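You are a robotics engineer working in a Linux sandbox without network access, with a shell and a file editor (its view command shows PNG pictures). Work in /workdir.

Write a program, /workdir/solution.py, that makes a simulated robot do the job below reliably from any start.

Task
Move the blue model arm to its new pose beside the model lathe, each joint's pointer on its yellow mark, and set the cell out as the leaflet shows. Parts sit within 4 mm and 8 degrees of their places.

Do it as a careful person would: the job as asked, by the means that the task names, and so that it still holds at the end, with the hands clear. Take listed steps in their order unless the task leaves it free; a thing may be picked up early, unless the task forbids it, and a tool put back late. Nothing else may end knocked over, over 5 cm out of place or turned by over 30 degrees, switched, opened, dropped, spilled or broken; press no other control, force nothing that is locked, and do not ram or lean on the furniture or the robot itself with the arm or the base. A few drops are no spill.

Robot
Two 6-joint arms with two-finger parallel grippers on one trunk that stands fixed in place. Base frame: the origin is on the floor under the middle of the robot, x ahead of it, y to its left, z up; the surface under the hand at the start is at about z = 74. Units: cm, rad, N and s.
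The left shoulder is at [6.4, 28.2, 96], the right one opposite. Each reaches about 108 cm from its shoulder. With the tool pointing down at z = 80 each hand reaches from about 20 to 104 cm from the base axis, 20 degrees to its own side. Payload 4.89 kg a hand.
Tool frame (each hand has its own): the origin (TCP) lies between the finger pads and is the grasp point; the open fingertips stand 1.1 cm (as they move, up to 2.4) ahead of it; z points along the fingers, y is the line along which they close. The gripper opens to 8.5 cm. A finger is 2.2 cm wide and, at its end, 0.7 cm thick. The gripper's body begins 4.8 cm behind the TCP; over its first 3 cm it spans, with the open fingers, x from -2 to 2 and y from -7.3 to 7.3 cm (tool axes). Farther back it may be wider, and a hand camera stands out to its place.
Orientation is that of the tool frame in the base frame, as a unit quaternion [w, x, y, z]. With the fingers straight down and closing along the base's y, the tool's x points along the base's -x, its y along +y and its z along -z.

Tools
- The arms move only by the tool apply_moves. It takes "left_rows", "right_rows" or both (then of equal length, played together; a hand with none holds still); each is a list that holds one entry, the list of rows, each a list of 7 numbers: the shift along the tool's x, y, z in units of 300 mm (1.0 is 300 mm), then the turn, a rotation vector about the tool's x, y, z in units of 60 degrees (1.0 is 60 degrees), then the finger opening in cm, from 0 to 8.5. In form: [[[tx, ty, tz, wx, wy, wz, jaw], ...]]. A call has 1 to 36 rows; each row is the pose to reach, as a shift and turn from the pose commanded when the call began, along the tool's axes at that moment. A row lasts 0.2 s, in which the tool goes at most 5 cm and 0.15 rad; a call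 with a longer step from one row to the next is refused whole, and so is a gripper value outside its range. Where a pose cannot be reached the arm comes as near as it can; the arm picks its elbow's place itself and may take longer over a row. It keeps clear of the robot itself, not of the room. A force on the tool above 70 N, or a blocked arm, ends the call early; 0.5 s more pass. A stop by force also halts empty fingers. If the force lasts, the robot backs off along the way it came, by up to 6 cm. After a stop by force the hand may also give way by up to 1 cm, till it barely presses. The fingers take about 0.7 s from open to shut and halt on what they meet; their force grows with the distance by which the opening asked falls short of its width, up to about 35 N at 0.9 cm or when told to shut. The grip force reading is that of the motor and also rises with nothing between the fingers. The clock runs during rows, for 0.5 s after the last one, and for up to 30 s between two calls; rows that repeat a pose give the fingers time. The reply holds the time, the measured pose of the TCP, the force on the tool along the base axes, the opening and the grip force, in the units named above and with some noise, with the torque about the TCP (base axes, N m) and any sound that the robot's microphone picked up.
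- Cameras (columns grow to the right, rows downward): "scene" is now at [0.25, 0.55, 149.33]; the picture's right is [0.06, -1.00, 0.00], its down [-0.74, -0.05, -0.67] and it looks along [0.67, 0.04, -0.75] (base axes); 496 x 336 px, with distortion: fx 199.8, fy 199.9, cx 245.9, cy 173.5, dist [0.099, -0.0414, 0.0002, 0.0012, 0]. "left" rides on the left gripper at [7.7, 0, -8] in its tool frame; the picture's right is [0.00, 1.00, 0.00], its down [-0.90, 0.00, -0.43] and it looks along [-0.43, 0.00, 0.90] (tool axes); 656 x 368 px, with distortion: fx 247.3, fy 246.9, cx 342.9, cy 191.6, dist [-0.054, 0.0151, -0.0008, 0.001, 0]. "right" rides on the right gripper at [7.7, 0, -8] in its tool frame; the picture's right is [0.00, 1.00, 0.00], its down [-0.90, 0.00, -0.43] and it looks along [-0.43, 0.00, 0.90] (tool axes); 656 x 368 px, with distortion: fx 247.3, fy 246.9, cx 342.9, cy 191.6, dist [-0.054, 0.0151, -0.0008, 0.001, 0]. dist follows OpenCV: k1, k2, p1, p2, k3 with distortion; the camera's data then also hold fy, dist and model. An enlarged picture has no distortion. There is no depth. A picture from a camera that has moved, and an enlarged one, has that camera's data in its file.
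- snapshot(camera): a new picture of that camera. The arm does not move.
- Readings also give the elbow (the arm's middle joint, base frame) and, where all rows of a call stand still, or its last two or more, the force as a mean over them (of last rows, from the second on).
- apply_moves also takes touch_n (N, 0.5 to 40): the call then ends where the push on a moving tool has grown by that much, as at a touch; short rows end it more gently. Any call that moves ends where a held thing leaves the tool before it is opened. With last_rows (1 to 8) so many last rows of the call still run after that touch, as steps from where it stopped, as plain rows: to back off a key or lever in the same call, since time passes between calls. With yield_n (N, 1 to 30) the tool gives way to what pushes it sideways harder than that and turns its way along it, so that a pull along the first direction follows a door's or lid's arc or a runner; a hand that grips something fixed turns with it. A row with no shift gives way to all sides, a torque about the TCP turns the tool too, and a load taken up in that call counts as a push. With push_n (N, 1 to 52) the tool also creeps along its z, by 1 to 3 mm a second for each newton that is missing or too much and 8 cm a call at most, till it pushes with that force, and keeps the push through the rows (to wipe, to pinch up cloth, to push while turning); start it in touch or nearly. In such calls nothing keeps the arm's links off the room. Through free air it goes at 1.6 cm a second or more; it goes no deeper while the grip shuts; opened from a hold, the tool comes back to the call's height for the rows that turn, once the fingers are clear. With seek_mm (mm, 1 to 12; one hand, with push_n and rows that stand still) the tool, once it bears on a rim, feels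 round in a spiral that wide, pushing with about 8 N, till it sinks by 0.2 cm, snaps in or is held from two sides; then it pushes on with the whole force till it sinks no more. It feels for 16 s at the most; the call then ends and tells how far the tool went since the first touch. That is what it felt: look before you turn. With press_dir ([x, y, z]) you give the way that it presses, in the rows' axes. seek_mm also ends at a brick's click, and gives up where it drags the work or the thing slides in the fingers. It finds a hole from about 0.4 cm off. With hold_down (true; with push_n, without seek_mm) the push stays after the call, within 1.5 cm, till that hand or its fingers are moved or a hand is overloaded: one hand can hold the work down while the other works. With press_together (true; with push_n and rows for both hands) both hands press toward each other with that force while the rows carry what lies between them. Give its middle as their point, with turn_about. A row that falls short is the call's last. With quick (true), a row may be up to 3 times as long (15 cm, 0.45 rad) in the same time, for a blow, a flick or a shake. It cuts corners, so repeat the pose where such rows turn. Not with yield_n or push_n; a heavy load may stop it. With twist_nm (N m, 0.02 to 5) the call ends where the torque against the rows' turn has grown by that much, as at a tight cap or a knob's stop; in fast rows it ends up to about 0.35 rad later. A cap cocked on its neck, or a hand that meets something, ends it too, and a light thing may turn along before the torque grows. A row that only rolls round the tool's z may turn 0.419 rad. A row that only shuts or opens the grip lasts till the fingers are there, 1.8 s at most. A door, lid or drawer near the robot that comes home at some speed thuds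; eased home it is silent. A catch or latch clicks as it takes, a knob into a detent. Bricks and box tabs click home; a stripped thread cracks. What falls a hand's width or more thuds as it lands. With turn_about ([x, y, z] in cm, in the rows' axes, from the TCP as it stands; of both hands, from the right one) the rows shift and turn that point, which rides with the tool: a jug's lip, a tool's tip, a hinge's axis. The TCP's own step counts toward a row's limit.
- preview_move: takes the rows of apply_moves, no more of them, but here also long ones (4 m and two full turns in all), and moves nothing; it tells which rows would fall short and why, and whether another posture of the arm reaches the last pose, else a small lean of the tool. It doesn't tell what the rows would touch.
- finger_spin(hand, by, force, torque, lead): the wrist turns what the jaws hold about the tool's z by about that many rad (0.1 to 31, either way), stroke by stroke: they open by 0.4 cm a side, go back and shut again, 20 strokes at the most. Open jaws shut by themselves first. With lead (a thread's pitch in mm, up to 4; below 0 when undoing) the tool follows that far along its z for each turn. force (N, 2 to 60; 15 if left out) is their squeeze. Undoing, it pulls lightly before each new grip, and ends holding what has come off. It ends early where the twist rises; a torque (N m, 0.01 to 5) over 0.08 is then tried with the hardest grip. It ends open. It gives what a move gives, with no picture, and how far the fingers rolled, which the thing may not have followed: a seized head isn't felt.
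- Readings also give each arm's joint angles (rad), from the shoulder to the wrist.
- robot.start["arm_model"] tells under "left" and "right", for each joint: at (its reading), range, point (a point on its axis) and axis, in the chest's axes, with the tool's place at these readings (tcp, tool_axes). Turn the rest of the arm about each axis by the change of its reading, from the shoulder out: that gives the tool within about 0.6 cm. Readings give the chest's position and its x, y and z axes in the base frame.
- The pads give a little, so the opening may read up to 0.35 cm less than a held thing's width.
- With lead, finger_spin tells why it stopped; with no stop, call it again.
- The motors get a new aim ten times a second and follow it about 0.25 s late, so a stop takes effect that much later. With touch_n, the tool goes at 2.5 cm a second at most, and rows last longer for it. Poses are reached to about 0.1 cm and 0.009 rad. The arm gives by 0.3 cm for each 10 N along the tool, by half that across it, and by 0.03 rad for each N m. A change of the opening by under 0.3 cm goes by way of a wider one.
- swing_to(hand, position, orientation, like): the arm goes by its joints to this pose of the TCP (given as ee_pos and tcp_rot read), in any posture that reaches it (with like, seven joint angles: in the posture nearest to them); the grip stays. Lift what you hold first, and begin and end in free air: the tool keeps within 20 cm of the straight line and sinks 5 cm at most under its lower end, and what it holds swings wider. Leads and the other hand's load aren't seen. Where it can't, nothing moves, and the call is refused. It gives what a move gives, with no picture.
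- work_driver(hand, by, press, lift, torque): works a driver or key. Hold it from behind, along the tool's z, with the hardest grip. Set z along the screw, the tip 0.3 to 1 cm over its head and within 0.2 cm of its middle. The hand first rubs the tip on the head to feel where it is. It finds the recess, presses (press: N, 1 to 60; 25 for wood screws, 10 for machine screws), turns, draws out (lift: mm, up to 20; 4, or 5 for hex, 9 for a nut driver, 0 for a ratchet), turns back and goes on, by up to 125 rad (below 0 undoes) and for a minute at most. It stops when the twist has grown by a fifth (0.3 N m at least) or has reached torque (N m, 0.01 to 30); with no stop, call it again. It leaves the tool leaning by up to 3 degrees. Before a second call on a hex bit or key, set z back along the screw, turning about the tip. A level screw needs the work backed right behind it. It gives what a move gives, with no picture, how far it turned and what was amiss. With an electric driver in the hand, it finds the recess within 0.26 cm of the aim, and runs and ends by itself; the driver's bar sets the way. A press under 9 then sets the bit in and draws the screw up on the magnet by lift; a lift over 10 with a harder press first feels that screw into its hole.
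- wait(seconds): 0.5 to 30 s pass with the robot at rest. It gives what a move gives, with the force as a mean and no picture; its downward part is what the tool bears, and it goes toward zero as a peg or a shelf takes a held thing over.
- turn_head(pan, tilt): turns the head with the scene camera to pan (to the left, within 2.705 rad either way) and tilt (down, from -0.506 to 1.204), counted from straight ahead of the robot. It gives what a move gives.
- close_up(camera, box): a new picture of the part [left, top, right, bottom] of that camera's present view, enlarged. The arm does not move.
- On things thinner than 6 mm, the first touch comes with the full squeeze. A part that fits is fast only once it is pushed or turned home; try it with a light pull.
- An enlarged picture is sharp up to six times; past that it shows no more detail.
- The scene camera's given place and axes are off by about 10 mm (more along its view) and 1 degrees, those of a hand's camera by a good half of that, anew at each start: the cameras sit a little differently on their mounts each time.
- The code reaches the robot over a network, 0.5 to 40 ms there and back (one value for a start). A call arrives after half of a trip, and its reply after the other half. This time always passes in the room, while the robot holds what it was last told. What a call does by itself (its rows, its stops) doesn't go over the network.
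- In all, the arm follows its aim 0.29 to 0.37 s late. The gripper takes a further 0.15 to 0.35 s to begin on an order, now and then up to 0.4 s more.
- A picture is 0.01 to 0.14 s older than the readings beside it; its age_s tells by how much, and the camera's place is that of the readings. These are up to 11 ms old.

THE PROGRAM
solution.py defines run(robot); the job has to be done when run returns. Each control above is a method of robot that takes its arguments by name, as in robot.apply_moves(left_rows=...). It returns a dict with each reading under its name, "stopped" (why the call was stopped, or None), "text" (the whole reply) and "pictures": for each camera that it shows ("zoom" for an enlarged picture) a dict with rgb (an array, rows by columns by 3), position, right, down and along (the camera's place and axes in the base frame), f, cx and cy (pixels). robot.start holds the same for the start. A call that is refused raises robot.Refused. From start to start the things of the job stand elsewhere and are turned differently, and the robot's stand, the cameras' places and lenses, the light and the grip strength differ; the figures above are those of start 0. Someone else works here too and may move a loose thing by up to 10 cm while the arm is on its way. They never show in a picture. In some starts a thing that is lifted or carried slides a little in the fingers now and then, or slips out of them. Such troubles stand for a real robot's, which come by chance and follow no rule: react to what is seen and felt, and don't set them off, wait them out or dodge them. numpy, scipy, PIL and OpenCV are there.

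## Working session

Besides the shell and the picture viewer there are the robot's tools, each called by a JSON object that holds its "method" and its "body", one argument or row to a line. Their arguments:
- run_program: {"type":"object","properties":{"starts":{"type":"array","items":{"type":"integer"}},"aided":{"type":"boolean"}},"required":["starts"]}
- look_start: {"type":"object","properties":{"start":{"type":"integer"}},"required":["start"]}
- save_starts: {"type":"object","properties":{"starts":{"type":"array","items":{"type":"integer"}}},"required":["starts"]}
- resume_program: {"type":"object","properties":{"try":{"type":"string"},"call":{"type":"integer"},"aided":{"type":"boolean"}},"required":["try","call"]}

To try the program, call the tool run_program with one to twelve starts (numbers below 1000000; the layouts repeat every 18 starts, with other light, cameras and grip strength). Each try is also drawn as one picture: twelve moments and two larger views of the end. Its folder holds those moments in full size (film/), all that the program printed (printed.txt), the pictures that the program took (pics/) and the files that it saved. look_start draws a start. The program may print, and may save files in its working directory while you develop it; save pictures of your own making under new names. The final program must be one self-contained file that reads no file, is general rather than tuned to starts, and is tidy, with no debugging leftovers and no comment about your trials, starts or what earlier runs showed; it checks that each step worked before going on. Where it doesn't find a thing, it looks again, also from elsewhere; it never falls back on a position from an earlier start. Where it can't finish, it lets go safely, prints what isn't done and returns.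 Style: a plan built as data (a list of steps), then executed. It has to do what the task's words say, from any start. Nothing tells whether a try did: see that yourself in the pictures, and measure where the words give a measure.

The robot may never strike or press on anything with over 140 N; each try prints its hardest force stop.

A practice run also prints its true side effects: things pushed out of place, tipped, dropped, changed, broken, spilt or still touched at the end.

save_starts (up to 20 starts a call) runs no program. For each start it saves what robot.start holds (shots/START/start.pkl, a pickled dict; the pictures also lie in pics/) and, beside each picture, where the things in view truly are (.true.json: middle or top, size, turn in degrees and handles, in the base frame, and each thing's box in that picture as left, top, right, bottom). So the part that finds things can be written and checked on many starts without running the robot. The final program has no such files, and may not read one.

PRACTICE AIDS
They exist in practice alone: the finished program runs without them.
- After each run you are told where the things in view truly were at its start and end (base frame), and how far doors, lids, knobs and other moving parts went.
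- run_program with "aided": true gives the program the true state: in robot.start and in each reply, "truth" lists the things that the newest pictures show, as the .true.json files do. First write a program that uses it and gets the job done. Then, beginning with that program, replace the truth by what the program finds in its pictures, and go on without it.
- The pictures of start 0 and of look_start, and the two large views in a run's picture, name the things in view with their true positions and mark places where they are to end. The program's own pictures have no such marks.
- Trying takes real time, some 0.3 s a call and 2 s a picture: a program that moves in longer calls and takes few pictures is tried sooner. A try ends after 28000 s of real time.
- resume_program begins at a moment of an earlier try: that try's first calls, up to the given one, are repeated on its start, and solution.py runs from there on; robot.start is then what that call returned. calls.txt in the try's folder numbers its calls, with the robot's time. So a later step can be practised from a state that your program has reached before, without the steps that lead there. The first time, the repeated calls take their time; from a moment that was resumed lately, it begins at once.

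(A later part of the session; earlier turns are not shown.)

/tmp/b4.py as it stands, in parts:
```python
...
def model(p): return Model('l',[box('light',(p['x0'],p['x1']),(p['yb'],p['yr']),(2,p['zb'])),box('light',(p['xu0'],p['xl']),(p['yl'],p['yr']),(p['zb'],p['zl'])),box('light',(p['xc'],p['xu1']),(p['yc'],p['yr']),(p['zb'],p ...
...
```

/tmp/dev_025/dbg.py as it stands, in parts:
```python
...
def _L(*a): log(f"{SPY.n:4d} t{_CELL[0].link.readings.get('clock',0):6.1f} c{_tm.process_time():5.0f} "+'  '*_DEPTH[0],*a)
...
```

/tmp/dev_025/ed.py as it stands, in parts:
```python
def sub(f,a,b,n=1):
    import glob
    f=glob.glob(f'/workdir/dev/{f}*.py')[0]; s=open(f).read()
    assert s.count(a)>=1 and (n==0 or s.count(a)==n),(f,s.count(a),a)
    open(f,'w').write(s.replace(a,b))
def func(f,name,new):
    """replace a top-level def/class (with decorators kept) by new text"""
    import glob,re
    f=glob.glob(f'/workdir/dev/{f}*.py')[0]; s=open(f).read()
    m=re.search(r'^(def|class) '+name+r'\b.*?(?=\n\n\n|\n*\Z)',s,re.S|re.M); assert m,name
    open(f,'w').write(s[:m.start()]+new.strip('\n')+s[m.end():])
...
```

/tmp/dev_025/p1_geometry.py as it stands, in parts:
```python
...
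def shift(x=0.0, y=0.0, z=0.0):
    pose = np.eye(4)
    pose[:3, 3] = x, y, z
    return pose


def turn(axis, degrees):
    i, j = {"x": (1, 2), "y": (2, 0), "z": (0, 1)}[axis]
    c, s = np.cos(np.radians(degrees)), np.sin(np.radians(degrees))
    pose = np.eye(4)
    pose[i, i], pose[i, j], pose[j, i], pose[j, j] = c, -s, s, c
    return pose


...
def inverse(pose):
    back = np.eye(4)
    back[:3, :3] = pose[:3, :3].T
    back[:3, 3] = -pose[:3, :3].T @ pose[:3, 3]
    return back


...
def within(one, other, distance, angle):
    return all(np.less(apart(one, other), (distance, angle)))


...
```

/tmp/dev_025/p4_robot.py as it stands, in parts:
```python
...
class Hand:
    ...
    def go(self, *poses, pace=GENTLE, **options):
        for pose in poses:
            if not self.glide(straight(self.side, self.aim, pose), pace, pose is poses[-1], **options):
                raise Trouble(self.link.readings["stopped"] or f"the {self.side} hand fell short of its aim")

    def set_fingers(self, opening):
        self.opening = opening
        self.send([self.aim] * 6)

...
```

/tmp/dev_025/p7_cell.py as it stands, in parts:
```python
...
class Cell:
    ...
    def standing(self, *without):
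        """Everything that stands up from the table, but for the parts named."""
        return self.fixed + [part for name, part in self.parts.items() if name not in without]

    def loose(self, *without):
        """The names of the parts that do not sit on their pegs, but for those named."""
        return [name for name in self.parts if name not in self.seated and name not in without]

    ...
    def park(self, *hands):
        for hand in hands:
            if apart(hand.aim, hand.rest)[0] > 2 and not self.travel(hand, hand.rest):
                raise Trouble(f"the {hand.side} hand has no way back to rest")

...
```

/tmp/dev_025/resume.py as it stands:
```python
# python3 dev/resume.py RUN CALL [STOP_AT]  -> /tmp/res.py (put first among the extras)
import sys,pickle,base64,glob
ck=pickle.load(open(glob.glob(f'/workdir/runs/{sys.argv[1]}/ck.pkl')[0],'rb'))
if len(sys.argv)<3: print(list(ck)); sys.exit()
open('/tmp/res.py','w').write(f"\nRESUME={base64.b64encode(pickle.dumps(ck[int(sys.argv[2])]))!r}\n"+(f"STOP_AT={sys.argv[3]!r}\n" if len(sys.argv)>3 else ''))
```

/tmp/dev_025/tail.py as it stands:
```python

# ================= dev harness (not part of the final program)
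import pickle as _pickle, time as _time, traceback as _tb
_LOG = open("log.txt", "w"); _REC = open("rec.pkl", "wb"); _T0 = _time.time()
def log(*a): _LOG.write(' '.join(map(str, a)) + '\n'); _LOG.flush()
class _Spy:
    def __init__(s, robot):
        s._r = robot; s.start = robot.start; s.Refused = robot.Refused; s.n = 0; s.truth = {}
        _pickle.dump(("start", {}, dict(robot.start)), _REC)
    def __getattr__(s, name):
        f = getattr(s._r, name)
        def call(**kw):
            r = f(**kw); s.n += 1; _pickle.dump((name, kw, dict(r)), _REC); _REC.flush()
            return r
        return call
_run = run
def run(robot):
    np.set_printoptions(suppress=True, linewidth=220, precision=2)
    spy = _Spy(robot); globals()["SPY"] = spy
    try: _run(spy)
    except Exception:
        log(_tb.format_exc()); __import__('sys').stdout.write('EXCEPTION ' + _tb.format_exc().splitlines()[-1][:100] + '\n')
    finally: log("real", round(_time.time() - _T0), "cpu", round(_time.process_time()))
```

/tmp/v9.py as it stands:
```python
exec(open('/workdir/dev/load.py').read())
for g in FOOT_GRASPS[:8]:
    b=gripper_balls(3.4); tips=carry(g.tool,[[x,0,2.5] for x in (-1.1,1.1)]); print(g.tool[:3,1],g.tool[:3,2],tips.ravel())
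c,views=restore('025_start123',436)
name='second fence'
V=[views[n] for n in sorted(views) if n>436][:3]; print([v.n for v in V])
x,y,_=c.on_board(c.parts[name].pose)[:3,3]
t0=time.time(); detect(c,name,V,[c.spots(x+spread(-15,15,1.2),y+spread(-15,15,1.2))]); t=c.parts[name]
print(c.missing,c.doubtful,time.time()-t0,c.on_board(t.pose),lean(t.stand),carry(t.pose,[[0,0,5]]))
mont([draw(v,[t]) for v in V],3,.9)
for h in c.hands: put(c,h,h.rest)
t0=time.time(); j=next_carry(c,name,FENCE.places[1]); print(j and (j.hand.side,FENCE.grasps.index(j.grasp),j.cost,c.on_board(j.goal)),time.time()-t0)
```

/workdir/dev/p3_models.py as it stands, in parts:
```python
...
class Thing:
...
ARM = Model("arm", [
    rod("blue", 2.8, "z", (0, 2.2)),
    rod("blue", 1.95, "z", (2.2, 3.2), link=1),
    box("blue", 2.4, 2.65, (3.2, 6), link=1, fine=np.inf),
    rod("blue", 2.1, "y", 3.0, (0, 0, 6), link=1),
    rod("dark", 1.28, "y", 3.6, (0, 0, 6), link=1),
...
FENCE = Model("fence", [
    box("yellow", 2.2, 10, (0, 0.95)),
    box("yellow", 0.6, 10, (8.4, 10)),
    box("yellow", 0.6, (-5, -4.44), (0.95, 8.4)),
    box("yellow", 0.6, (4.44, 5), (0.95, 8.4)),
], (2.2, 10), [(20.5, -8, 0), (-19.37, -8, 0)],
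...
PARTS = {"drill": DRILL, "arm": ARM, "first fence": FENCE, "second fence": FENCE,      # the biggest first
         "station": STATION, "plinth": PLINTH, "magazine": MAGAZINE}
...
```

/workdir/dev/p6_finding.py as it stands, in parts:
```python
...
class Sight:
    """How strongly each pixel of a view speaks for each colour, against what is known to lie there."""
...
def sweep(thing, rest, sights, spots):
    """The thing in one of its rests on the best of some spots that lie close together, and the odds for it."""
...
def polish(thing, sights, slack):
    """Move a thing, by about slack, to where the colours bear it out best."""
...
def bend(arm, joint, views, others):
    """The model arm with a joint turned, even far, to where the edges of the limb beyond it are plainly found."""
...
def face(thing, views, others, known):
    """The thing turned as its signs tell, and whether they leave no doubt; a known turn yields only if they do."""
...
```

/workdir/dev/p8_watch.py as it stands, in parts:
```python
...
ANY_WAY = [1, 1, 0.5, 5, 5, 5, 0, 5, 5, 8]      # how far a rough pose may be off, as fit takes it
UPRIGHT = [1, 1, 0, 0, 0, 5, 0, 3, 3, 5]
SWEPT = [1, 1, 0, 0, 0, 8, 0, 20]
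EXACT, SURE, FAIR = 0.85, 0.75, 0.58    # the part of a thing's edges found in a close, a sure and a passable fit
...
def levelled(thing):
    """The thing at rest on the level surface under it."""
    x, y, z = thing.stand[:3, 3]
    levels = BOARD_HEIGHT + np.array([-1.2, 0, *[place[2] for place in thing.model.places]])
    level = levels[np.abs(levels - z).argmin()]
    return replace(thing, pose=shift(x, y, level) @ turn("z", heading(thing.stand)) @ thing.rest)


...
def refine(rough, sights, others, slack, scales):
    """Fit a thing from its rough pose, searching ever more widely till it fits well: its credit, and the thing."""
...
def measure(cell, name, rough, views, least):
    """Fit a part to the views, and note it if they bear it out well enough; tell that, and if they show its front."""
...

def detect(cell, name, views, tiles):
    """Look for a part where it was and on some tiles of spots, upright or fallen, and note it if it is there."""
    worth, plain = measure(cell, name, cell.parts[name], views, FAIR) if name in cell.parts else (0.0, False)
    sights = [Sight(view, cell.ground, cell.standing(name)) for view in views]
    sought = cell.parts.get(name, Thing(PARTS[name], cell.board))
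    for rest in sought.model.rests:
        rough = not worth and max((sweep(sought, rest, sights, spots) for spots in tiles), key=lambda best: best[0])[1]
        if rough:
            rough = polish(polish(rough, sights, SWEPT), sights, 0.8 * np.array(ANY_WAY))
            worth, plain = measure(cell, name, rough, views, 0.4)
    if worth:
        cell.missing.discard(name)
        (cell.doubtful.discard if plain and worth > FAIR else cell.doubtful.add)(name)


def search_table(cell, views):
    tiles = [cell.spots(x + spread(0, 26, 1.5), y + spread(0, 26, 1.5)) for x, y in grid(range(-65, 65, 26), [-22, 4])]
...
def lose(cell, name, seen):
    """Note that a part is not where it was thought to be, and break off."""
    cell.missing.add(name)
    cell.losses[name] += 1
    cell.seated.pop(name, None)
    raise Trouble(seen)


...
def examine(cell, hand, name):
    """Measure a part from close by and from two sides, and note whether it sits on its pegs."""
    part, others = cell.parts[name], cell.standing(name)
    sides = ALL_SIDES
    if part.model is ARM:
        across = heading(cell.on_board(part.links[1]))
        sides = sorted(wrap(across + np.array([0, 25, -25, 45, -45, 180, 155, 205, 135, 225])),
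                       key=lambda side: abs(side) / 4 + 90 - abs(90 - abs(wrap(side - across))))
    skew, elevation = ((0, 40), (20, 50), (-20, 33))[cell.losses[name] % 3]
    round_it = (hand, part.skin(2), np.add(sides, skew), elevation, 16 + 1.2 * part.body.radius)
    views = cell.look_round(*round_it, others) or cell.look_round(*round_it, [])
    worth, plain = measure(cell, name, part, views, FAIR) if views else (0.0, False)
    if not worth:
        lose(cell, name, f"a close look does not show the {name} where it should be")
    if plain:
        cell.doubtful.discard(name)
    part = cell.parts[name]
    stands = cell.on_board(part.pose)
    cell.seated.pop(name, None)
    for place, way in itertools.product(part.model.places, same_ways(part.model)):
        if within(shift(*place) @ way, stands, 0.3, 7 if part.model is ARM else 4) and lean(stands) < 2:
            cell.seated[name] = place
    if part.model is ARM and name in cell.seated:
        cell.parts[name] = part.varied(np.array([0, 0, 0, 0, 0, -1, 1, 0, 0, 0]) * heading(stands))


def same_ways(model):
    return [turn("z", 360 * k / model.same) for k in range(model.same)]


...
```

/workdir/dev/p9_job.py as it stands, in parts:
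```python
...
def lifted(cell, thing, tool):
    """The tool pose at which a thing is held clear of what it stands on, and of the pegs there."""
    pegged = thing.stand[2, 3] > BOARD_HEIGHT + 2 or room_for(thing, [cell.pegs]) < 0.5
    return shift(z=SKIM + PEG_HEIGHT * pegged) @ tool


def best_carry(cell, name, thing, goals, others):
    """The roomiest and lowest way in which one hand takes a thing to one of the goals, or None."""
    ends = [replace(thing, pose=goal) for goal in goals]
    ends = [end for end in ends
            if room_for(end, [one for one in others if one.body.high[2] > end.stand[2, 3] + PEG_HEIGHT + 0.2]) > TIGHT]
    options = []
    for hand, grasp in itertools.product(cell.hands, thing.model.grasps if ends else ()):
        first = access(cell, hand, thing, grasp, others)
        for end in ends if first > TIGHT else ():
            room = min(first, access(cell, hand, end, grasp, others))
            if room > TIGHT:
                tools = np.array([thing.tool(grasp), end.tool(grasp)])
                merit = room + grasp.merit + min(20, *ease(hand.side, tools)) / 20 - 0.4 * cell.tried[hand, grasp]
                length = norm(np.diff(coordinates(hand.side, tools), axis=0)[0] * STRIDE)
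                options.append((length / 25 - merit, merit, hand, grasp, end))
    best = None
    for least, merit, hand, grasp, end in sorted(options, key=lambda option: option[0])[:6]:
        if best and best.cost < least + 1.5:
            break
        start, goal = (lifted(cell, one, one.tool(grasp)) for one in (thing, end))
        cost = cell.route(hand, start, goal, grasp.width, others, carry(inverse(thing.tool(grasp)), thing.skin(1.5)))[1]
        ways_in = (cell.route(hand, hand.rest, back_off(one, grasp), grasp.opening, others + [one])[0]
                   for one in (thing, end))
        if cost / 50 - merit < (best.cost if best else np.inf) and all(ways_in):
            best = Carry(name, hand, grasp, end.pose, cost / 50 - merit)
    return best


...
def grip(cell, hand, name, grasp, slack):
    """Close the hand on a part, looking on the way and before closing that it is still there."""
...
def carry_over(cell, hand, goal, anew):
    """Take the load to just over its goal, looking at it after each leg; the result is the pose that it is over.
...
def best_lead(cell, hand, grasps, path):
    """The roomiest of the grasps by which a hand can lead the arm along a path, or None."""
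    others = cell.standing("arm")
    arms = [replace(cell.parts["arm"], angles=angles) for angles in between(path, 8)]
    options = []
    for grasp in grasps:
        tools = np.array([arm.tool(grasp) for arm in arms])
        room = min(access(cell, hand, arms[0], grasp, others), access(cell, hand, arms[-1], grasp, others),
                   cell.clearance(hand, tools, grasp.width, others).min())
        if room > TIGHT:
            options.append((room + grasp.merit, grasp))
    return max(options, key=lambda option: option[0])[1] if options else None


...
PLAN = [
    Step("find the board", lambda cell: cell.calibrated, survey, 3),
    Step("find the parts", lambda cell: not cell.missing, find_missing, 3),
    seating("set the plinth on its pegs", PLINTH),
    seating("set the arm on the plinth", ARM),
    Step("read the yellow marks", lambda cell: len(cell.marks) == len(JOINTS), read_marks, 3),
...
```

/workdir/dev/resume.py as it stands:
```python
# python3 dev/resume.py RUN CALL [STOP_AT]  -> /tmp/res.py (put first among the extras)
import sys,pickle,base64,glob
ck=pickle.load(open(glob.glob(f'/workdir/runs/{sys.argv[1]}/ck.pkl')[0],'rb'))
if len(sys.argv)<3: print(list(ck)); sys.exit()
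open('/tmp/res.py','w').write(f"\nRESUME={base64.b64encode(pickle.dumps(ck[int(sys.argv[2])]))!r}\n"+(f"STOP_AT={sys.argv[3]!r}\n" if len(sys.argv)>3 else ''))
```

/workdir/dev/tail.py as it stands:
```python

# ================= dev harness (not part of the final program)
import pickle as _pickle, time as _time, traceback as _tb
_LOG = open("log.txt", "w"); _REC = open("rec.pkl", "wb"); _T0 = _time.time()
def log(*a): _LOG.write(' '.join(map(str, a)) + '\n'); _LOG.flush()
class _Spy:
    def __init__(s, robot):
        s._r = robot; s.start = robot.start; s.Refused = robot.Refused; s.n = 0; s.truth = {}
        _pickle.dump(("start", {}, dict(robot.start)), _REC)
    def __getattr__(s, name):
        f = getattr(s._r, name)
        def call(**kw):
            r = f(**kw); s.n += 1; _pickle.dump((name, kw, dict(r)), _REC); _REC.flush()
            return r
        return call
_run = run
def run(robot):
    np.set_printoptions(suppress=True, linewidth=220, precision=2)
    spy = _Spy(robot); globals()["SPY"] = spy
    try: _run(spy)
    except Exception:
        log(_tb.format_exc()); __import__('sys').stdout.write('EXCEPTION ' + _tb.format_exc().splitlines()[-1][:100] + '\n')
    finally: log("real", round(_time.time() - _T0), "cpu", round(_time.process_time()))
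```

View /tmp/m.png

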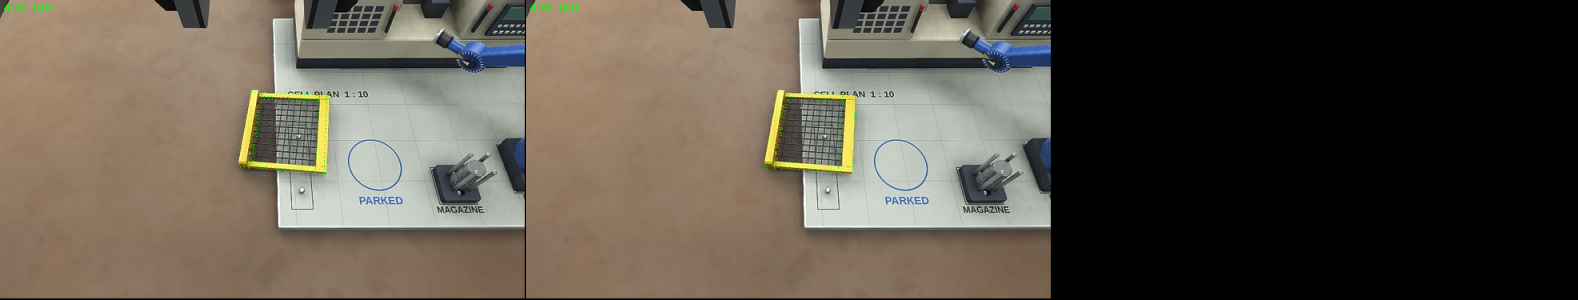

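```bash
cd /workdir && cat dev/ed.py && cat > /tmp/e8.py <<'EOF'
exec(open('/workdir/dev/ed.py').read())
func('p8','measure','''def measure(cell, name, rough, views):
    """Fit a part to the views, at rest on level ground if it may be: its credit, and the part."""
    others = cell.standing(name)
    sights = [Sight(view, cell.ground, others) for view in views]
    if rough.model is ARM:
        for joint in (1, 0, 1, 2, 3) if name in cell.seated else (1, 2, 3):
            rough = bend(rough, joint, views[:3], others)
    worth, thing = refine(levelled(rough), sights, others, UPRIGHT, [0])
    if worth < SURE:
        more, free = refine(rough, sights, others, ANY_WAY, [0, 0.8, 2.4])
        if more > worth + 0.03:
            worth, thing = refine(levelled(free), sights, others, UPRIGHT, [0, 0.5])
            if more > worth + 0.03 and not (worth and within(thing.pose, free.pose, 0.3, 2.5)):
                worth, thing = more, free
    return worth, thing


def note(cell, name, thing, views):
    """Note a part as it was measured, turned as the views show; tell whether they show that plainly."""
    known = thing.model is ARM or name not in cell.missing | cell.doubtful
    cell.parts[name], plain = (thing, True) if name in cell.seated else face(thing, views, cell.standing(name), known)
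    return plain
''')
func('p8','detect','''def detect(cell, name, views, tiles):
    """Look for a part where it was and on some tiles of spots, upright or fallen, and note it if it is there."""
    worth, thing = measure(cell, name, cell.parts[name], views) if name in cell.parts else (0.0, None)
    if worth < FAIR:
        worth, sought = 0.0, cell.parts.get(name, Thing(PARTS[name], cell.board))
        sights = [Sight(view, cell.ground, cell.standing(name)) for view in views]
        for rest in sought.model.rests:
            rough = worth < SURE and max((sweep(sought, rest, sights, spots) for spots in tiles), key=itemgetter(0))[1]
            if rough:
                rough = polish(polish(rough, sights, SWEPT), sights, 0.8 * np.array(ANY_WAY))
                worth, thing = max((worth, thing), measure(cell, name, rough, views), key=itemgetter(0))
    if worth:
        plain = note(cell, name, thing, views)
        cell.missing.discard(name)
        (cell.doubtful.discard if plain and worth > FAIR else cell.doubtful.add)(name)
''')
sub('p8','''    worth, plain = measure(cell, name, part, views, FAIR) if views else (0.0, False)
    if not worth:
        lose(cell, name, f"a close look does not show the {name} where it should be")
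    if plain:
''','''    worth, part = measure(cell, name, part, views) if views else (0.0, None)
    if worth < FAIR:
        lose(cell, name, f"a close look does not show the {name} where it should be")
    if note(cell, name, part, views):
''')
sub('p9','max(options, key=lambda option: option[0])[1]','max(options, key=itemgetter(0))[1]')
sub('p9','sorted(options, key=lambda option: option[0])','sorted(options, key=itemgetter(0))')
EOF
python3 /tmp/e8.py; sed -n 1,30p dev/p1_*.py
```

```text
def sub(f,a,b,n=1):
    import glob
    f=glob.glob(f'/workdir/dev/{f}*.py')[0]; s=open(f).read()
    assert s.count(a)>=1 and (n==0 or s.count(a)==n),(f,s.count(a),a)
    open(f,'w').write(s.replace(a,b))
def func(f,name,new):
    """replace a top-level def/class (with decorators kept) by new text"""
    import glob,re
    f=glob.glob(f'/workdir/dev/{f}*.py')[0]; s=open(f).read()
    m=re.search(r'^(def|class) '+name+r'\b.*?(?=\n\n\n|\n*\Z)',s,re.S|re.M); assert m,name
    open(f,'w').write(s[:m.start()]+new.strip('\n')+s[m.end():])
def meth(f,name,new):
    import glob,re
    f=glob.glob(f'/workdir/dev/{f}*.py')[0]; s=open(f).read()
    m=re.search(r'^    def '+name+r'\b.*?(?=\n\n    def |\n\n    @|\n\n    # --|\n\n\n|\n*\Z)',s,re.S|re.M); assert m,name
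    open(f,'w').write(s[:m.start()]+new.strip('\n')+s[m.end():])
"""Set out the model cell as its leaflet shows.

Lengths are in cm, angles in degrees, and poses are 4 x 4 matrices.  A part's
own frame has its origin under the middle of its foot and its front toward -y.
"""
import itertools
from collections import Counter
from dataclasses import dataclass, field, replace
from functools import cached_property

import cv2
import numpy as np
from scipy.sparse import csr_matrix
from scipy.sparse.csgraph import dijkstra
from scipy.spatial import KDTree
from scipy.spatial.distance import cdist
from scipy.spatial.transform import Rotation


class Trouble(Exception):
    """A step did not work; the message says what was seen or felt."""


# ---------------------------------------------------------------- poses

def shift(x=0.0, y=0.0, z=0.0):
    pose = np.eye(4)
    pose[:3, 3] = x, y, z
    return pose
```

```bash
cd /workdir && python3 - <<'EOF'
exec(open('/workdir/dev/ed.py').read())
sub('p1','from functools import cached_property\n','from functools import cached_property\nfrom operator import itemgetter\n')
EOF
grep -n "lambda option: option\[0\]\|lambda best" dev/p[0-9]_*.py; python3 /tmp/v9.py; grep -n "=== STEP\|PRINT" runs/025_start123/log.txt | tail -20; python3 dev/resume.py 025_start123
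```

```text
dev/p9_job.py:335:    room, grasp = max(zip(rooms, BASE_GRASPS), key=lambda option: option[0] + option[1].merit * (option[0] > TIGHT))
[-0.  0.  1.] [-0.906  0.423 -0.   ] [1.18  1.994 0.475 0.25  0.    0.475]
[-0.  0.  1.] [-0.906 -0.423 -0.   ] [ 0.25   0.     0.475  1.18  -1.994  0.475]
[-0.  0.  1.] [-0.707  0.707 -0.   ] [1.806 1.556 0.475 0.25  0.    0.475]
[-0.  0.  1.] [-0.707 -0.707 -0.   ] [ 0.25   0.     0.475  1.806 -1.556  0.475]
[ 0. -0. -1.] [-0.906 -0.423  0.   ] [ 1.18  -1.994  0.475  0.25   0.     0.475]
[ 0. -0. -1.] [-0.906  0.423 -0.   ] [0.25  0.    0.475 1.18  1.994 0.475]
[ 0. -0. -1.] [-0.707 -0.707  0.   ] [ 1.806 -1.556  0.475  0.25   0.     0.475]
[ 0. -0. -1.] [-0.707  0.707 -0.   ] [0.25  0.    0.475 1.806 1.556 0.475]
[438, 440, 442]
set() set() 8.150771856307983 [[ -0.149  -0.14    0.979 -25.64 ]
 [  0.029  -0.99   -0.137  -3.205]
 [  0.988   0.008   0.152  -0.159]
 [  0.      0.      0.      1.   ]] 13.74536225971008 [[60.078 25.726 75.8  ]]
('left', 26, np.float64(0.06510355612201613), array([[ -1. ,  -0. ,  -0. , -29. ],
       [  0. ,  -0. ,  -1. ,   2.5],
       [  0. ,  -1. ,   0. ,   3.8],
       [  0. ,   0. ,   0. ,   1. ]])) 14.471612930297852
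29:  35 t  86.1 c   72  === STEP set the plinth on its pegs
84:  75 t 185.0 c   82  === STEP set the arm on the plinth
143: 120 t 288.9 c  101  === STEP read the yellow marks
150: 130 t 308.5 c  101  === STEP turn the shoulder and the elbow to their marks
191: 162 t 388.9 c  114  === STEP turn the wrist to its mark
213: 180 t 443.4 c  120  === STEP swing the arm to the lathe
244: 205 t 527.1 c  132  === STEP let go of the arm
252: 215 t 565.0 c  138  === STEP set the station on its pegs
306: 254 t 637.4 c  146  === STEP set the drill on its pegs
366: 297 t 719.1 c  155  === STEP set the magazine on its pegs
424: 336 t 784.5 c  164  === STEP set the right fence on its pegs
545: 413 t 908.8 c  189  === STEP set the left fence on its pegs
576: 434 t 944.2 c  191  PRINT set the left fence on its pegs: stopped in row 8 (left hand): the held thing left the tool; the commanded pose is now the measured one
580: 436 t 950.3 c  191  === STEP find the parts
595: 475 t1046.5 c  205  PRINT find the parts: no picture shows the second fence
597: 475 t1046.5 c  205  === STEP find the parts
612: 514 t1154.0 c  217  PRINT find the parts: no picture shows the second fence
614: 514 t1154.0 c  217  === STEP find the parts
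629: 553 t1259.4 c  230  PRINT find the parts: no picture shows the second fence
632: 553 t1259.4 c  230  PRINT Not done: find the parts; set the left fence on its pegs; look the cell over
[35, 75, 120, 130, 162, 180, 205, 215, 254, 297, 336, 413, 436, 475, 514]
```

```bash
cd /workdir && python3 dev/resume.py 025_start123 436 && ./build.sh /tmp/res.py dev/dbg.py dev/tail.py && awk 'length>120' dev/p[0-9]_*.py; sed -n 560,580p runs/025_start123/log.txt | cut -c1-250
```

```text
2133 solution.py
 426 t 934.2 c  190      < track fence [-37.15   2.71  -1.2 ] yaw 162.0 lean 0.0  ERR [0.08 0.03 0.   0.05] true tilt 0
 427 t 936.5 c  190      send left 7 {} True miss [ 0.02  0.02 -0.  ] 0.2 F [ 0.2 -0.7 -0.6] gap 0.55 
 429 t 936.5 c  190          < credit True sup 0.90 n 338 fill [81.91 48.62]
 429 t 936.5 c  190        < track fence [-37.16   2.7    0.79] yaw 162.0 lean 0.2  ERR [-0.03  0.04  0.09  0.05] true tilt 0
 429 t 936.5 c  190      < follow_load same
 429 t 936.5 c  190      > carry_over left False
 430 t 939.4 c  190        send left 8 {} True miss [0.01 0.   0.03] 0.4 F [-0.6  0.  -0.3] gap 0.55 
 431 t 939.4 c  191            < credit True sup 0.86 n 121 fill [23.7  17.49]
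 431 t 939.4 c  191          < track fence [-32.63   0.05   1.39] yaw 166.6 lean 0.3  ERR [ 0.02 -0.08  0.09  0.61] true tilt 0
 431 t 939.4 c  191        < follow_load same
 432 t 941.8 c  191        send left 8 {} True miss [0.1  0.01 0.02] 0.3 F [ 0.1  0.5 -0.3] gap 0.55 
 433 t 941.8 c  191            < credit True sup 0.87 n 123 fill [21.82 17.58]
 433 t 941.8 c  191          < track fence [-28.27  -2.6    1.96] yaw 171.0 lean 0.4  ERR [ 0.07  0.05  0.06 -0.04] true tilt 0
 433 t 941.8 c  191        < follow_load same
 434 t 944.2 c  191        send left 8 {} False miss [0.07 0.02 0.04] 0.2 F [ 1.6 -1.  -0.3] gap 0.03 stopped in row 8 (left hand): the held thing left the tool; the commanded pose is now the measured one
 434 t 944.2 c  191        TROUBLE in carry_over stopped in row 8 (left hand): the held thing left the tool; the commanded pose is now the measured one
 434 t 944.2 c  191  PRINT set the left fence on its pegs: stopped in row 8 (left hand): the held thing left the tool; the commanded pose is now the measured one
 434 t 944.2 c  191  > let_go
 434 t 944.2 c  191    > release left
 436 t 950.3 c  191      send left 12 {'touch_n': 12} True miss [0.   0.03 0.04] 0.0 F [ 0.1 -0.4 -0.2] gap 3.01 
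 436 t 950.3 c  191  === STEP find the parts
```

{"method": "resume_program", "body": {
  "try": "025_start123",
  "call": 436,
  "aided": true
}}

```text
start 123: the program ran to its end; ended at 1399 s after 180 calls; force stops 0; side effects: none; picture: runs/026_start123/film.png
truly, at the start (base frame, cm): model plinth middle [47.5, -30.6, 75.6], turned -161.0 degrees; model station middle [65.3, -32.1, 77.9], turned 1.0 degrees; model drilling machine middle [80.2, -25.4, 82.2], turned 1.0 degrees; model magazine middle [55.9, 36.2, 77.5], turned 17.0 degrees; model fence middle [77.8, 30.5, 79.0], turned -91.0 degrees; model fence middle [66.6, 42.1, 79.0], turned -108.0 degrees; blue model arm middle [65.5, 15.2, 76.3], turned -78.0 degrees; model forearm middle [65.2, 16.3, 87.9], turned to 60.0 degrees (shut -75.0, open 60.0); model upper arm middle [64.8, 18.4, 86.9], turned to -30.0 degrees (shut -60.0, open 75.0); model wrist middle [66.4, 10.7, 84.0], turned to 15.0 degrees (shut -90.0, open 90.0); model turret middle [65.5, 15.2, 80.3], turned to 0.0 degrees (shut -165.0, open 165.0)
truly, at the end (base frame, cm): model plinth middle [55.5, -2.5, 76.8], turned -89.0 degrees; model station middle [61.5, -10.0, 79.1], turned -90.0 degrees; model drilling machine middle [72.8, -11.5, 83.4], turned -90.0 degrees; model magazine middle [53.5, 7.0, 78.7], turned 90.0 degrees; model fence middle [56.0, -15.5, 80.2], turned -90.0 degrees; model fence middle [56.0, 24.3, 80.2], turned -90.0 degrees; blue model arm middle [55.5, -2.5, 78.5], turned -88.0 degrees
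truly, parts that move: model forearm turns from -75 (shut) to 60 (open) degrees: 60 at the start, 5.4 to 60 on the way, 15.5 at the end; model upper arm turns from -60 (shut) to 75 (open) degrees: -30 at the start, -30.4 to 34.9 on the way, 31.2 at the end; model wrist turns from -90 (shut) to 90 (open) degrees: 15 at the start, -44.8 to 15.3 on the way, -44.8 at the end; model turret turns from -165 (shut) to 165 (open) degrees: 0 at the start, -1.8 to 134.4 on the way, 134.4 at the end
0 troubles; The cell is set out.
```

View /workdir/runs/026_start123/film.png

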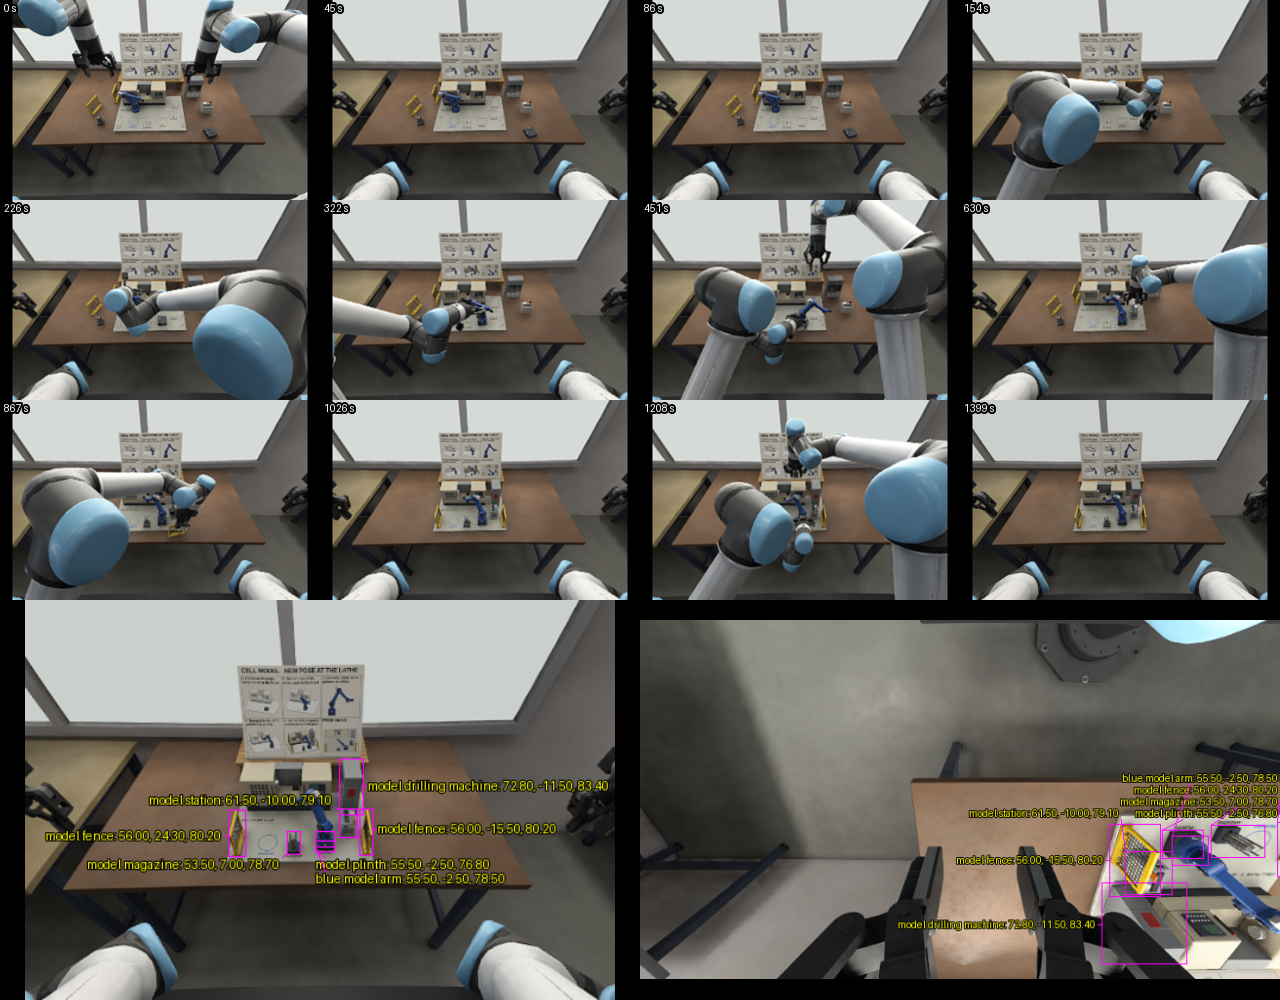

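```bash
cd /workdir && grep -v "credit\|follow_load same\|send left 8 {} True\|send left [0-9]* {} True" runs/026_start123/log.txt | cut -c1-220 | head -90
```

```text
   0 t 951.2 c    1  === STEP find the parts
   0 t 951.2 c    1  > find_missing
   6 t 964.8 c    4  === STEP set the left fence on its pegs
   6 t 964.8 c    4  > set_out fence (-19.37, -8, 0)
   7 t 970.9 c    4    > review
   8 t 970.9 c    4    < next_carry [second fence left g9 to [-19.37  -8.     0.  ] 180 cost -2.2]
   8 t 970.9 c    4    > perform [second fence left g9 to [-19.37  -8.     0.  ] 180 cost -2.2]
   8 t 970.9 c    4      > grip left second fence
  12 t 979.4 c    5        < track fence [-25.56  -4.33  -1.2 ] yaw 174.0 lean 0.0  ERR [0.04 0.04 0.   0.05] true tilt 0
  14 t 985.4 c    5        send left 12 {'touch_n': 12} True miss [ 0.01 -0.01  0.05] 0.3 F [ 0.2 -0.2  0. ] gap 3.04 
  15 t 985.4 c    6        < track fence [-25.54  -4.33  -1.2 ] yaw 174.1 lean 0.0  ERR [0.04 0.02 0.   0.09] true tilt 0
  16 t 988.8 c    6      < grip gap 0.56
  16 t 988.8 c    6      > review second fence
  18 t 988.8 c    8      < track fence [-25.55  -4.33  -1.2 ] yaw 174.0 lean 0.0  ERR [0.04 0.03 0.   0.04] true tilt 0
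  21 t 992.7 c    9        < track fence [-25.51  -4.35   0.8 ] yaw 174.0 lean 0.2  ERR [ 0.02 -0.01  0.1   0.02] true tilt 0
  21 t 992.7 c    9      > carry_over left False
  23 t 995.9 c   10          < track fence [-22.48  -6.17   1.98] yaw 177.1 lean 0.1  ERR [-0.   -0.04  0.08  0.07] true tilt 0
  26 t 998.6 c   11          < track fence [-19.31  -8.02   3.08] yaw -179.9 lean 0.5  ERR [ 0.05 -0.01  0.08  0.07] true tilt 1
  26 t 998.6 c   11      > set_down left
  28 t1003.4 c   11        send left 10 {'touch_n': 8} False miss [ 0.02 -0.02  0.34] 0.2 F [0.7 0.1 0.8] gap 0.56 stopped in row 9 (left hand): the force on the tool changed by as much as was asked; the commanded pose n
  28 t1003.4 c   11      < set_down off goal [-0.03 -0.05  0.04 -0.18  0.02  0.07]
  28 t1003.4 c   11      > release left
  30 t1009.5 c   11        send left 12 {'touch_n': 12} True miss [ 0.06 -0.02 -0.04] 0.0 F [ 0.3  0.4 -0.5] gap 3.01 
  30 t1009.5 c   11      > examine left second fence
  36 t1018.8 c   12      < examine fence [-19.33  -8.05   0.  ] yaw -179.9 lean 0.0  ERR [-0.08  0.01  0.    0.15] true tilt 0 seated (-19.37, -8, 0) doubtful False
  36 t1018.8 c   12  === STEP look the cell over
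  36 t1018.8 c   12  > check_all
  38 t1025.8 c   12    > examine right first fence
  45 t1038.0 c   13    < examine fence [20.47 -8.04  0.  ] yaw 179.8 lean 0.0  ERR [-0.07  0.01  0.   -0.14] true tilt 0 seated (20.5, -8, 0) doubtful False
  45 t1038.0 c   13    > examine right drill
  50 t1048.4 c   14    < examine drill [16.45  8.8   0.  ] yaw -0.0 lean 0.0  ERR [-0.02  0.03  0.   -0.02] true tilt 0 seated (16.5, 8.8, 0) doubtful False
  50 t1048.4 c   14    > examine right station
  55 t1058.7 c   16    < examine station [14.96 -2.52  0.  ] yaw -0.2 lean 0.0  ERR [-0.04  0.02  0.   -0.19] true tilt 0 seated (15, -2.5, 0) doubtful False
  55 t1058.7 c   16    > examine right arm
  61 t1076.4 c   21    < examine arm [ 7.45 -8.49  2.2 ] yaw -0.0 lean 0.0 [135.04  33.77   9.56 -38.31] ERR [-0.02  0.03  0.   -1.99] true tilt 0 trueJ [133.4  33.8   9.7 -38.7] seated (7.5, -8.5, 2.2) doubtful False
  62 t1088.3 c   21    > examine left magazine
  67 t1099.0 c   22    < examine magazine [ -2.05 -10.45   0.  ] yaw -179.8 lean 0.0  ERR [0.02 0.02 0.   0.23] true tilt 0 seated (-2, -10.5, 0) doubtful False
  67 t1099.0 c   22    > examine left second fence
  75 t1113.8 c   23    < examine fence [-19.32  -8.02   0.  ] yaw -179.9 lean 0.0  ERR [-0.05  0.    0.    0.13] true tilt 0 seated (-19.37, -8, 0) doubtful False
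  77 t1120.3 c   23  === STEP turn the shoulder and the elbow to their marks
  77 t1120.3 c   23  > turn_joints [1, 2]
  77 t1120.3 c   23    > steady_base
  77 t1120.3 c   23      > grip left arm
  81 t1131.2 c   24        < track arm [ 7.47 -8.49  2.24] yaw -0.0 lean 0.0 [135.04  33.77   9.56 -38.31] ERR [-0.02  0.01  0.04 -1.99] true tilt 0 trueJ [133.4  33.8   9.7 -38.7]
  83 t1136.2 c   24        send left 9 {'touch_n': 12} True miss [-0.08 -0.05 -0.07] 0.2 F [0.5 0.2 0.6] gap 8.03 
  86 t1136.2 c   27        < track arm [ 7.47 -8.5   2.22] yaw -0.0 lean 0.0 [135.04  33.77   9.56 -38.31] ERR [-0.02  0.    0.02 -1.99] true tilt 0 trueJ [133.4  33.8   9.7 -38.7]
  88 t1144.3 c   27      < grip gap 5.61
  88 t1144.3 c   27    < joint_path [[135.04  33.77   9.56 -38.31] [135.04  30.    15.   -38.31]]
  88 t1144.3 c   28    < best_lead 0
  88 t1144.3 c   28    > grip right arm
  94 t1155.1 c   31      < track arm [ 7.52 -8.43  2.24] yaw -0.0 lean 0.0 [135.28  34.41   9.98 -36.7 ] ERR [ 0.05 -0.04  0.04 -0.99] true tilt 0 trueJ [134.   34.4  10.3 -38.1]
  96 t1164.0 c   31      send right 12 {'touch_n': 12} True miss [-0.01 -0.03 -0.02] 0.3 F [ 0.  -0.2  0.2] gap 3.97 
  97 t1164.0 c   33      < track arm [ 7.55 -8.41  2.23] yaw -0.0 lean 0.0 [135.46  34.74  10.17 -35.86] ERR [ 0.06 -0.07  0.03 -1.99] true tilt 0 trueJ [134.1  34.6  10.6 -37.8]
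  98 t1168.0 c   33      send right 6 {} True miss [ 0.   -0.03 -0.03] 0.4 F [-0.9  0.2 -0.2] gap 1.61 
  99 t1170.0 c   33      send right 6 {} True miss [ 0.   -0.03 -0.03] 0.4 F [-0.3 -0.1  0.1] gap 1.61 
  99 t1170.0 c   33    < grip gap 1.61
  99 t1170.0 c   33    > lead right
 100 t1171.9 c   33      send right 6 {'touch_n': 40} True miss [ 0.01  0.03 -0.01] 0.2 F [ 0.3  0.4 -0.4] gap 1.61  heard: click, click
 100 t1171.9 c   33    > release right
 102 t1177.5 c   33      send right 11 {'touch_n': 12} True miss [ 0.03 -0.01  0.05] 0.1 F [0.2 0.4 0.3] gap 4.01 
 102 t1177.5 c   33    > examine right arm
 108 t1193.7 c   40    < examine arm [ 7.52 -8.49  2.2 ] yaw 0.0 lean 0.0 [135.02  30.55  15.04 -36.5 ] ERR [-0.02 -0.04  0.   -1.99] true tilt 0 trueJ [133.7  30.6  15.4 -36.7] seated (7.5, -8.5, 2.2) doubtful False
 108 t1193.7 c   40  === STEP turn the wrist to its mark
 108 t1193.7 c   40  > turn_joints [3]
 108 t1193.7 c   40    > steady_base
 108 t1193.7 c   40    < joint_path [[135.02  30.55  15.04 -36.5 ] [135.02  30.55  15.04 -45.  ]]
 108 t1193.7 c   40    < best_lead 6
 108 t1193.7 c   40    > grip right arm
 113 t1217.0 c   41      < track arm [ 7.54 -8.45  2.2 ] yaw 0.0 lean 0.0 [135.47  30.65  15.02 -36.64] ERR [ 0.02 -0.07 -0.   -1.99] true tilt 0 trueJ [134.1  30.7  15.5 -35.9]
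 115 t1223.1 c   41      send right 11 {'touch_n': 12} True miss [ 0.    0.02 -0.01] 0.2 F [ 1.  -0.8 -0.2] gap 4.01 
 118 t1223.1 c   45      < track arm [ 7.52 -8.44  2.24] yaw 0.0 lean 0.0 [135.46  30.72  15.21 -36.52] ERR [ 0.04 -0.04  0.04 -1.99] true tilt 0 trueJ [134.3  30.8  15.5 -35.5]
 119 t1229.5 c   45      send right 6 {} True miss [ 0.    0.01 -0.02] 0.2 F [-0.4  0.1 -0.5] gap 2.07 
 120 t1231.4 c   45      send right 6 {} True miss [ 0.    0.01 -0.02] 0.2 F [-0.1  0.9  0.5] gap 2.07 
 120 t1231.4 c   45    < grip gap 2.07
 120 t1231.4 c   45    > lead right
 121 t1233.7 c   45      send right 8 {'touch_n': 40} True miss [-0.02 -0.   -0.02] 0.1 F [-0.1 -1.2 -1.1] gap 2.07 
 121 t1233.7 c   45    > release right
 123 t1239.3 c   45      send right 11 {'touch_n': 12} True miss [-0.03  0.03  0.01] 0.1 F [-0.6  0.3  0.4] gap 4.05  heard: click
 123 t1239.3 c   45    > examine right arm
 129 t1255.7 c   49    < examine arm [ 7.51 -8.51  2.2 ] yaw 0.0 lean 0.0 [135.67  31.13  15.24 -44.5 ] ERR [-0.03 -0.03  0.   -1.99] true tilt 0 trueJ [134.4  31.2  15.5 -44.8] seated (7.5, -8.5, 2.2) doubtful False
 129 t1255.7 c   49  === STEP let go of the arm
 129 t1255.7 c   49  > free_base
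 129 t1255.7 c   49    > let_go
 129 t1255.7 c   49      > release left
 131 t1264.5 c   49        send left 9 {'touch_n': 12} True miss [-0.05 -0.03 -0.06] 0.2 F [-0.3  1.2  1.1] gap 8.13 
 133 t1272.6 c   49    > examine right arm
 139 t1291.8 c   56    < examine arm [ 7.48 -8.52  2.2 ] yaw 0.0 lean 0.0 [135.62  31.16  15.19 -43.09] ERR [-0.04 -0.    0.   -1.99] true tilt 0 trueJ [134.4  31.2  15.5 -44.8] seated (7.5, -8.5, 2.2) doubtful False
 139 t1291.8 c   56  === STEP look the cell over
 139 t1291.8 c   56  > check_all
 139 t1291.8 c   56    > examine right first fence
```

```bash
cd /workdir
cat > dev/topple.py <<'EOF'

# ================= dev: lay the loose fence down before it is set out (tests the righting of a fallen fence)
_LAID=[]
def _lay(c):
    name=[n for n in c.loose() if PARTS[n] is FENCE][0]
    c.park(*c.hands); examine(c,c.hands[0],name); c.park(*c.hands)
    x,y,z,yaw,tilt=LAY
    job=best_carry(c,name,c.parts[name],[c.board@shift(x,y,z)@turn('z',yaw)@w for w in same_ways(FENCE)],c.standing(name))
    h=job.hand
    grip(c,h,name,job.grasp,[0.5,0.5,0,0,0,3]); h.load=inverse(h.pose)@c.parts[name].pose
    h.go(lifted(c,c.parts[name],h.aim)); end=carry_over(c,h,job.goal,False)
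    G=c.board@shift(x,y,z)@turn('z',yaw)
    h.go(G@shift(z=0.8)@turn('y',tilt)@inverse(G)@end@inverse(h.load))
    h.holds=h.load=None; h.set_fingers(7.5); h.go(shift(z=14)@h.aim); c.missing.add(name)
    _L('LAID',[t for t in c.link.readings.get('truth') or [] if t['name']=='model fence'])
for _s in PLAN:
    if 'left fence' in _s.aim:
        def _act(c,f=_s.act):
            if not _LAID: _LAID.append(1); return _lay(c)
            f(c)
        _s.act=_act
EOF
python3 dev/resume.py 025_start123 413 && echo "LAY=(-33,-6,-1.2,20,25)" >> /tmp/res.py && ./build.sh /tmp/res.py dev/dbg.py dev/topple.py dev/tail.py
```

```text
2155 solution.py
```

{"method": "resume_program", "body": {
  "try": "025_start123",
  "call": 413,
  "aided": true
}}

```text
start 123: the program ran to its end; ended at 1692 s after 322 calls; force stops 0; side effects: none; picture: runs/027_start123/film.png
truly, at the start (base frame, cm): model plinth middle [47.5, -30.6, 75.6], turned -161.0 degrees; model station middle [65.3, -32.1, 77.9], turned 1.0 degrees; model drilling machine middle [80.2, -25.4, 82.2], turned 1.0 degrees; model magazine middle [55.9, 36.2, 77.5], turned 17.0 degrees; model fence middle [77.8, 30.5, 79.0], turned -91.0 degrees; model fence middle [66.6, 42.1, 79.0], turned -108.0 degrees; blue model arm middle [65.5, 15.2, 76.3], turned -78.0 degrees; model forearm middle [65.2, 16.3, 87.9], turned to 60.0 degrees (shut -75.0, open 60.0); model upper arm middle [64.8, 18.4, 86.9], turned to -30.0 degrees (shut -60.0, open 75.0); model wrist middle [66.4, 10.7, 84.0], turned to 15.0 degrees (shut -90.0, open 90.0); model turret middle [65.5, 15.2, 80.3], turned to 0.0 degrees (shut -165.0, open 165.0)
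truly, at the end (base frame, cm): model plinth middle [55.5, -2.5, 76.8], turned -89.0 degrees; model station middle [61.5, -10.0, 79.1], turned -90.0 degrees; model drilling machine middle [72.8, -11.5, 83.4], turned -90.0 degrees; model magazine middle [53.5, 7.0, 78.7], turned 90.0 degrees; model fence middle [56.0, -15.5, 80.2], turned -90.0 degrees; model fence middle [56.0, 24.3, 80.2], turned -90.0 degrees; blue model arm middle [55.5, -2.5, 78.5], turned -88.0 degrees
truly, parts that move: model forearm turns from -75 (shut) to 60 (open) degrees: 60 at the start, 5.4 to 60 on the way, 15.5 at the end; model upper arm turns from -60 (shut) to 75 (open) degrees: -30 at the start, -30.4 to 34.9 on the way, 31.3 at the end; model wrist turns from -90 (shut) to 90 (open) degrees: 15 at the start, -41.2 to 15.3 on the way, -35.3 at the end; model turret turns from -165 (shut) to 165 (open) degrees: 0 at the start, -1.8 to 135 on the way, 135 at the end
17 troubles; Not done: turn the wrist to its mark; look the cel
```

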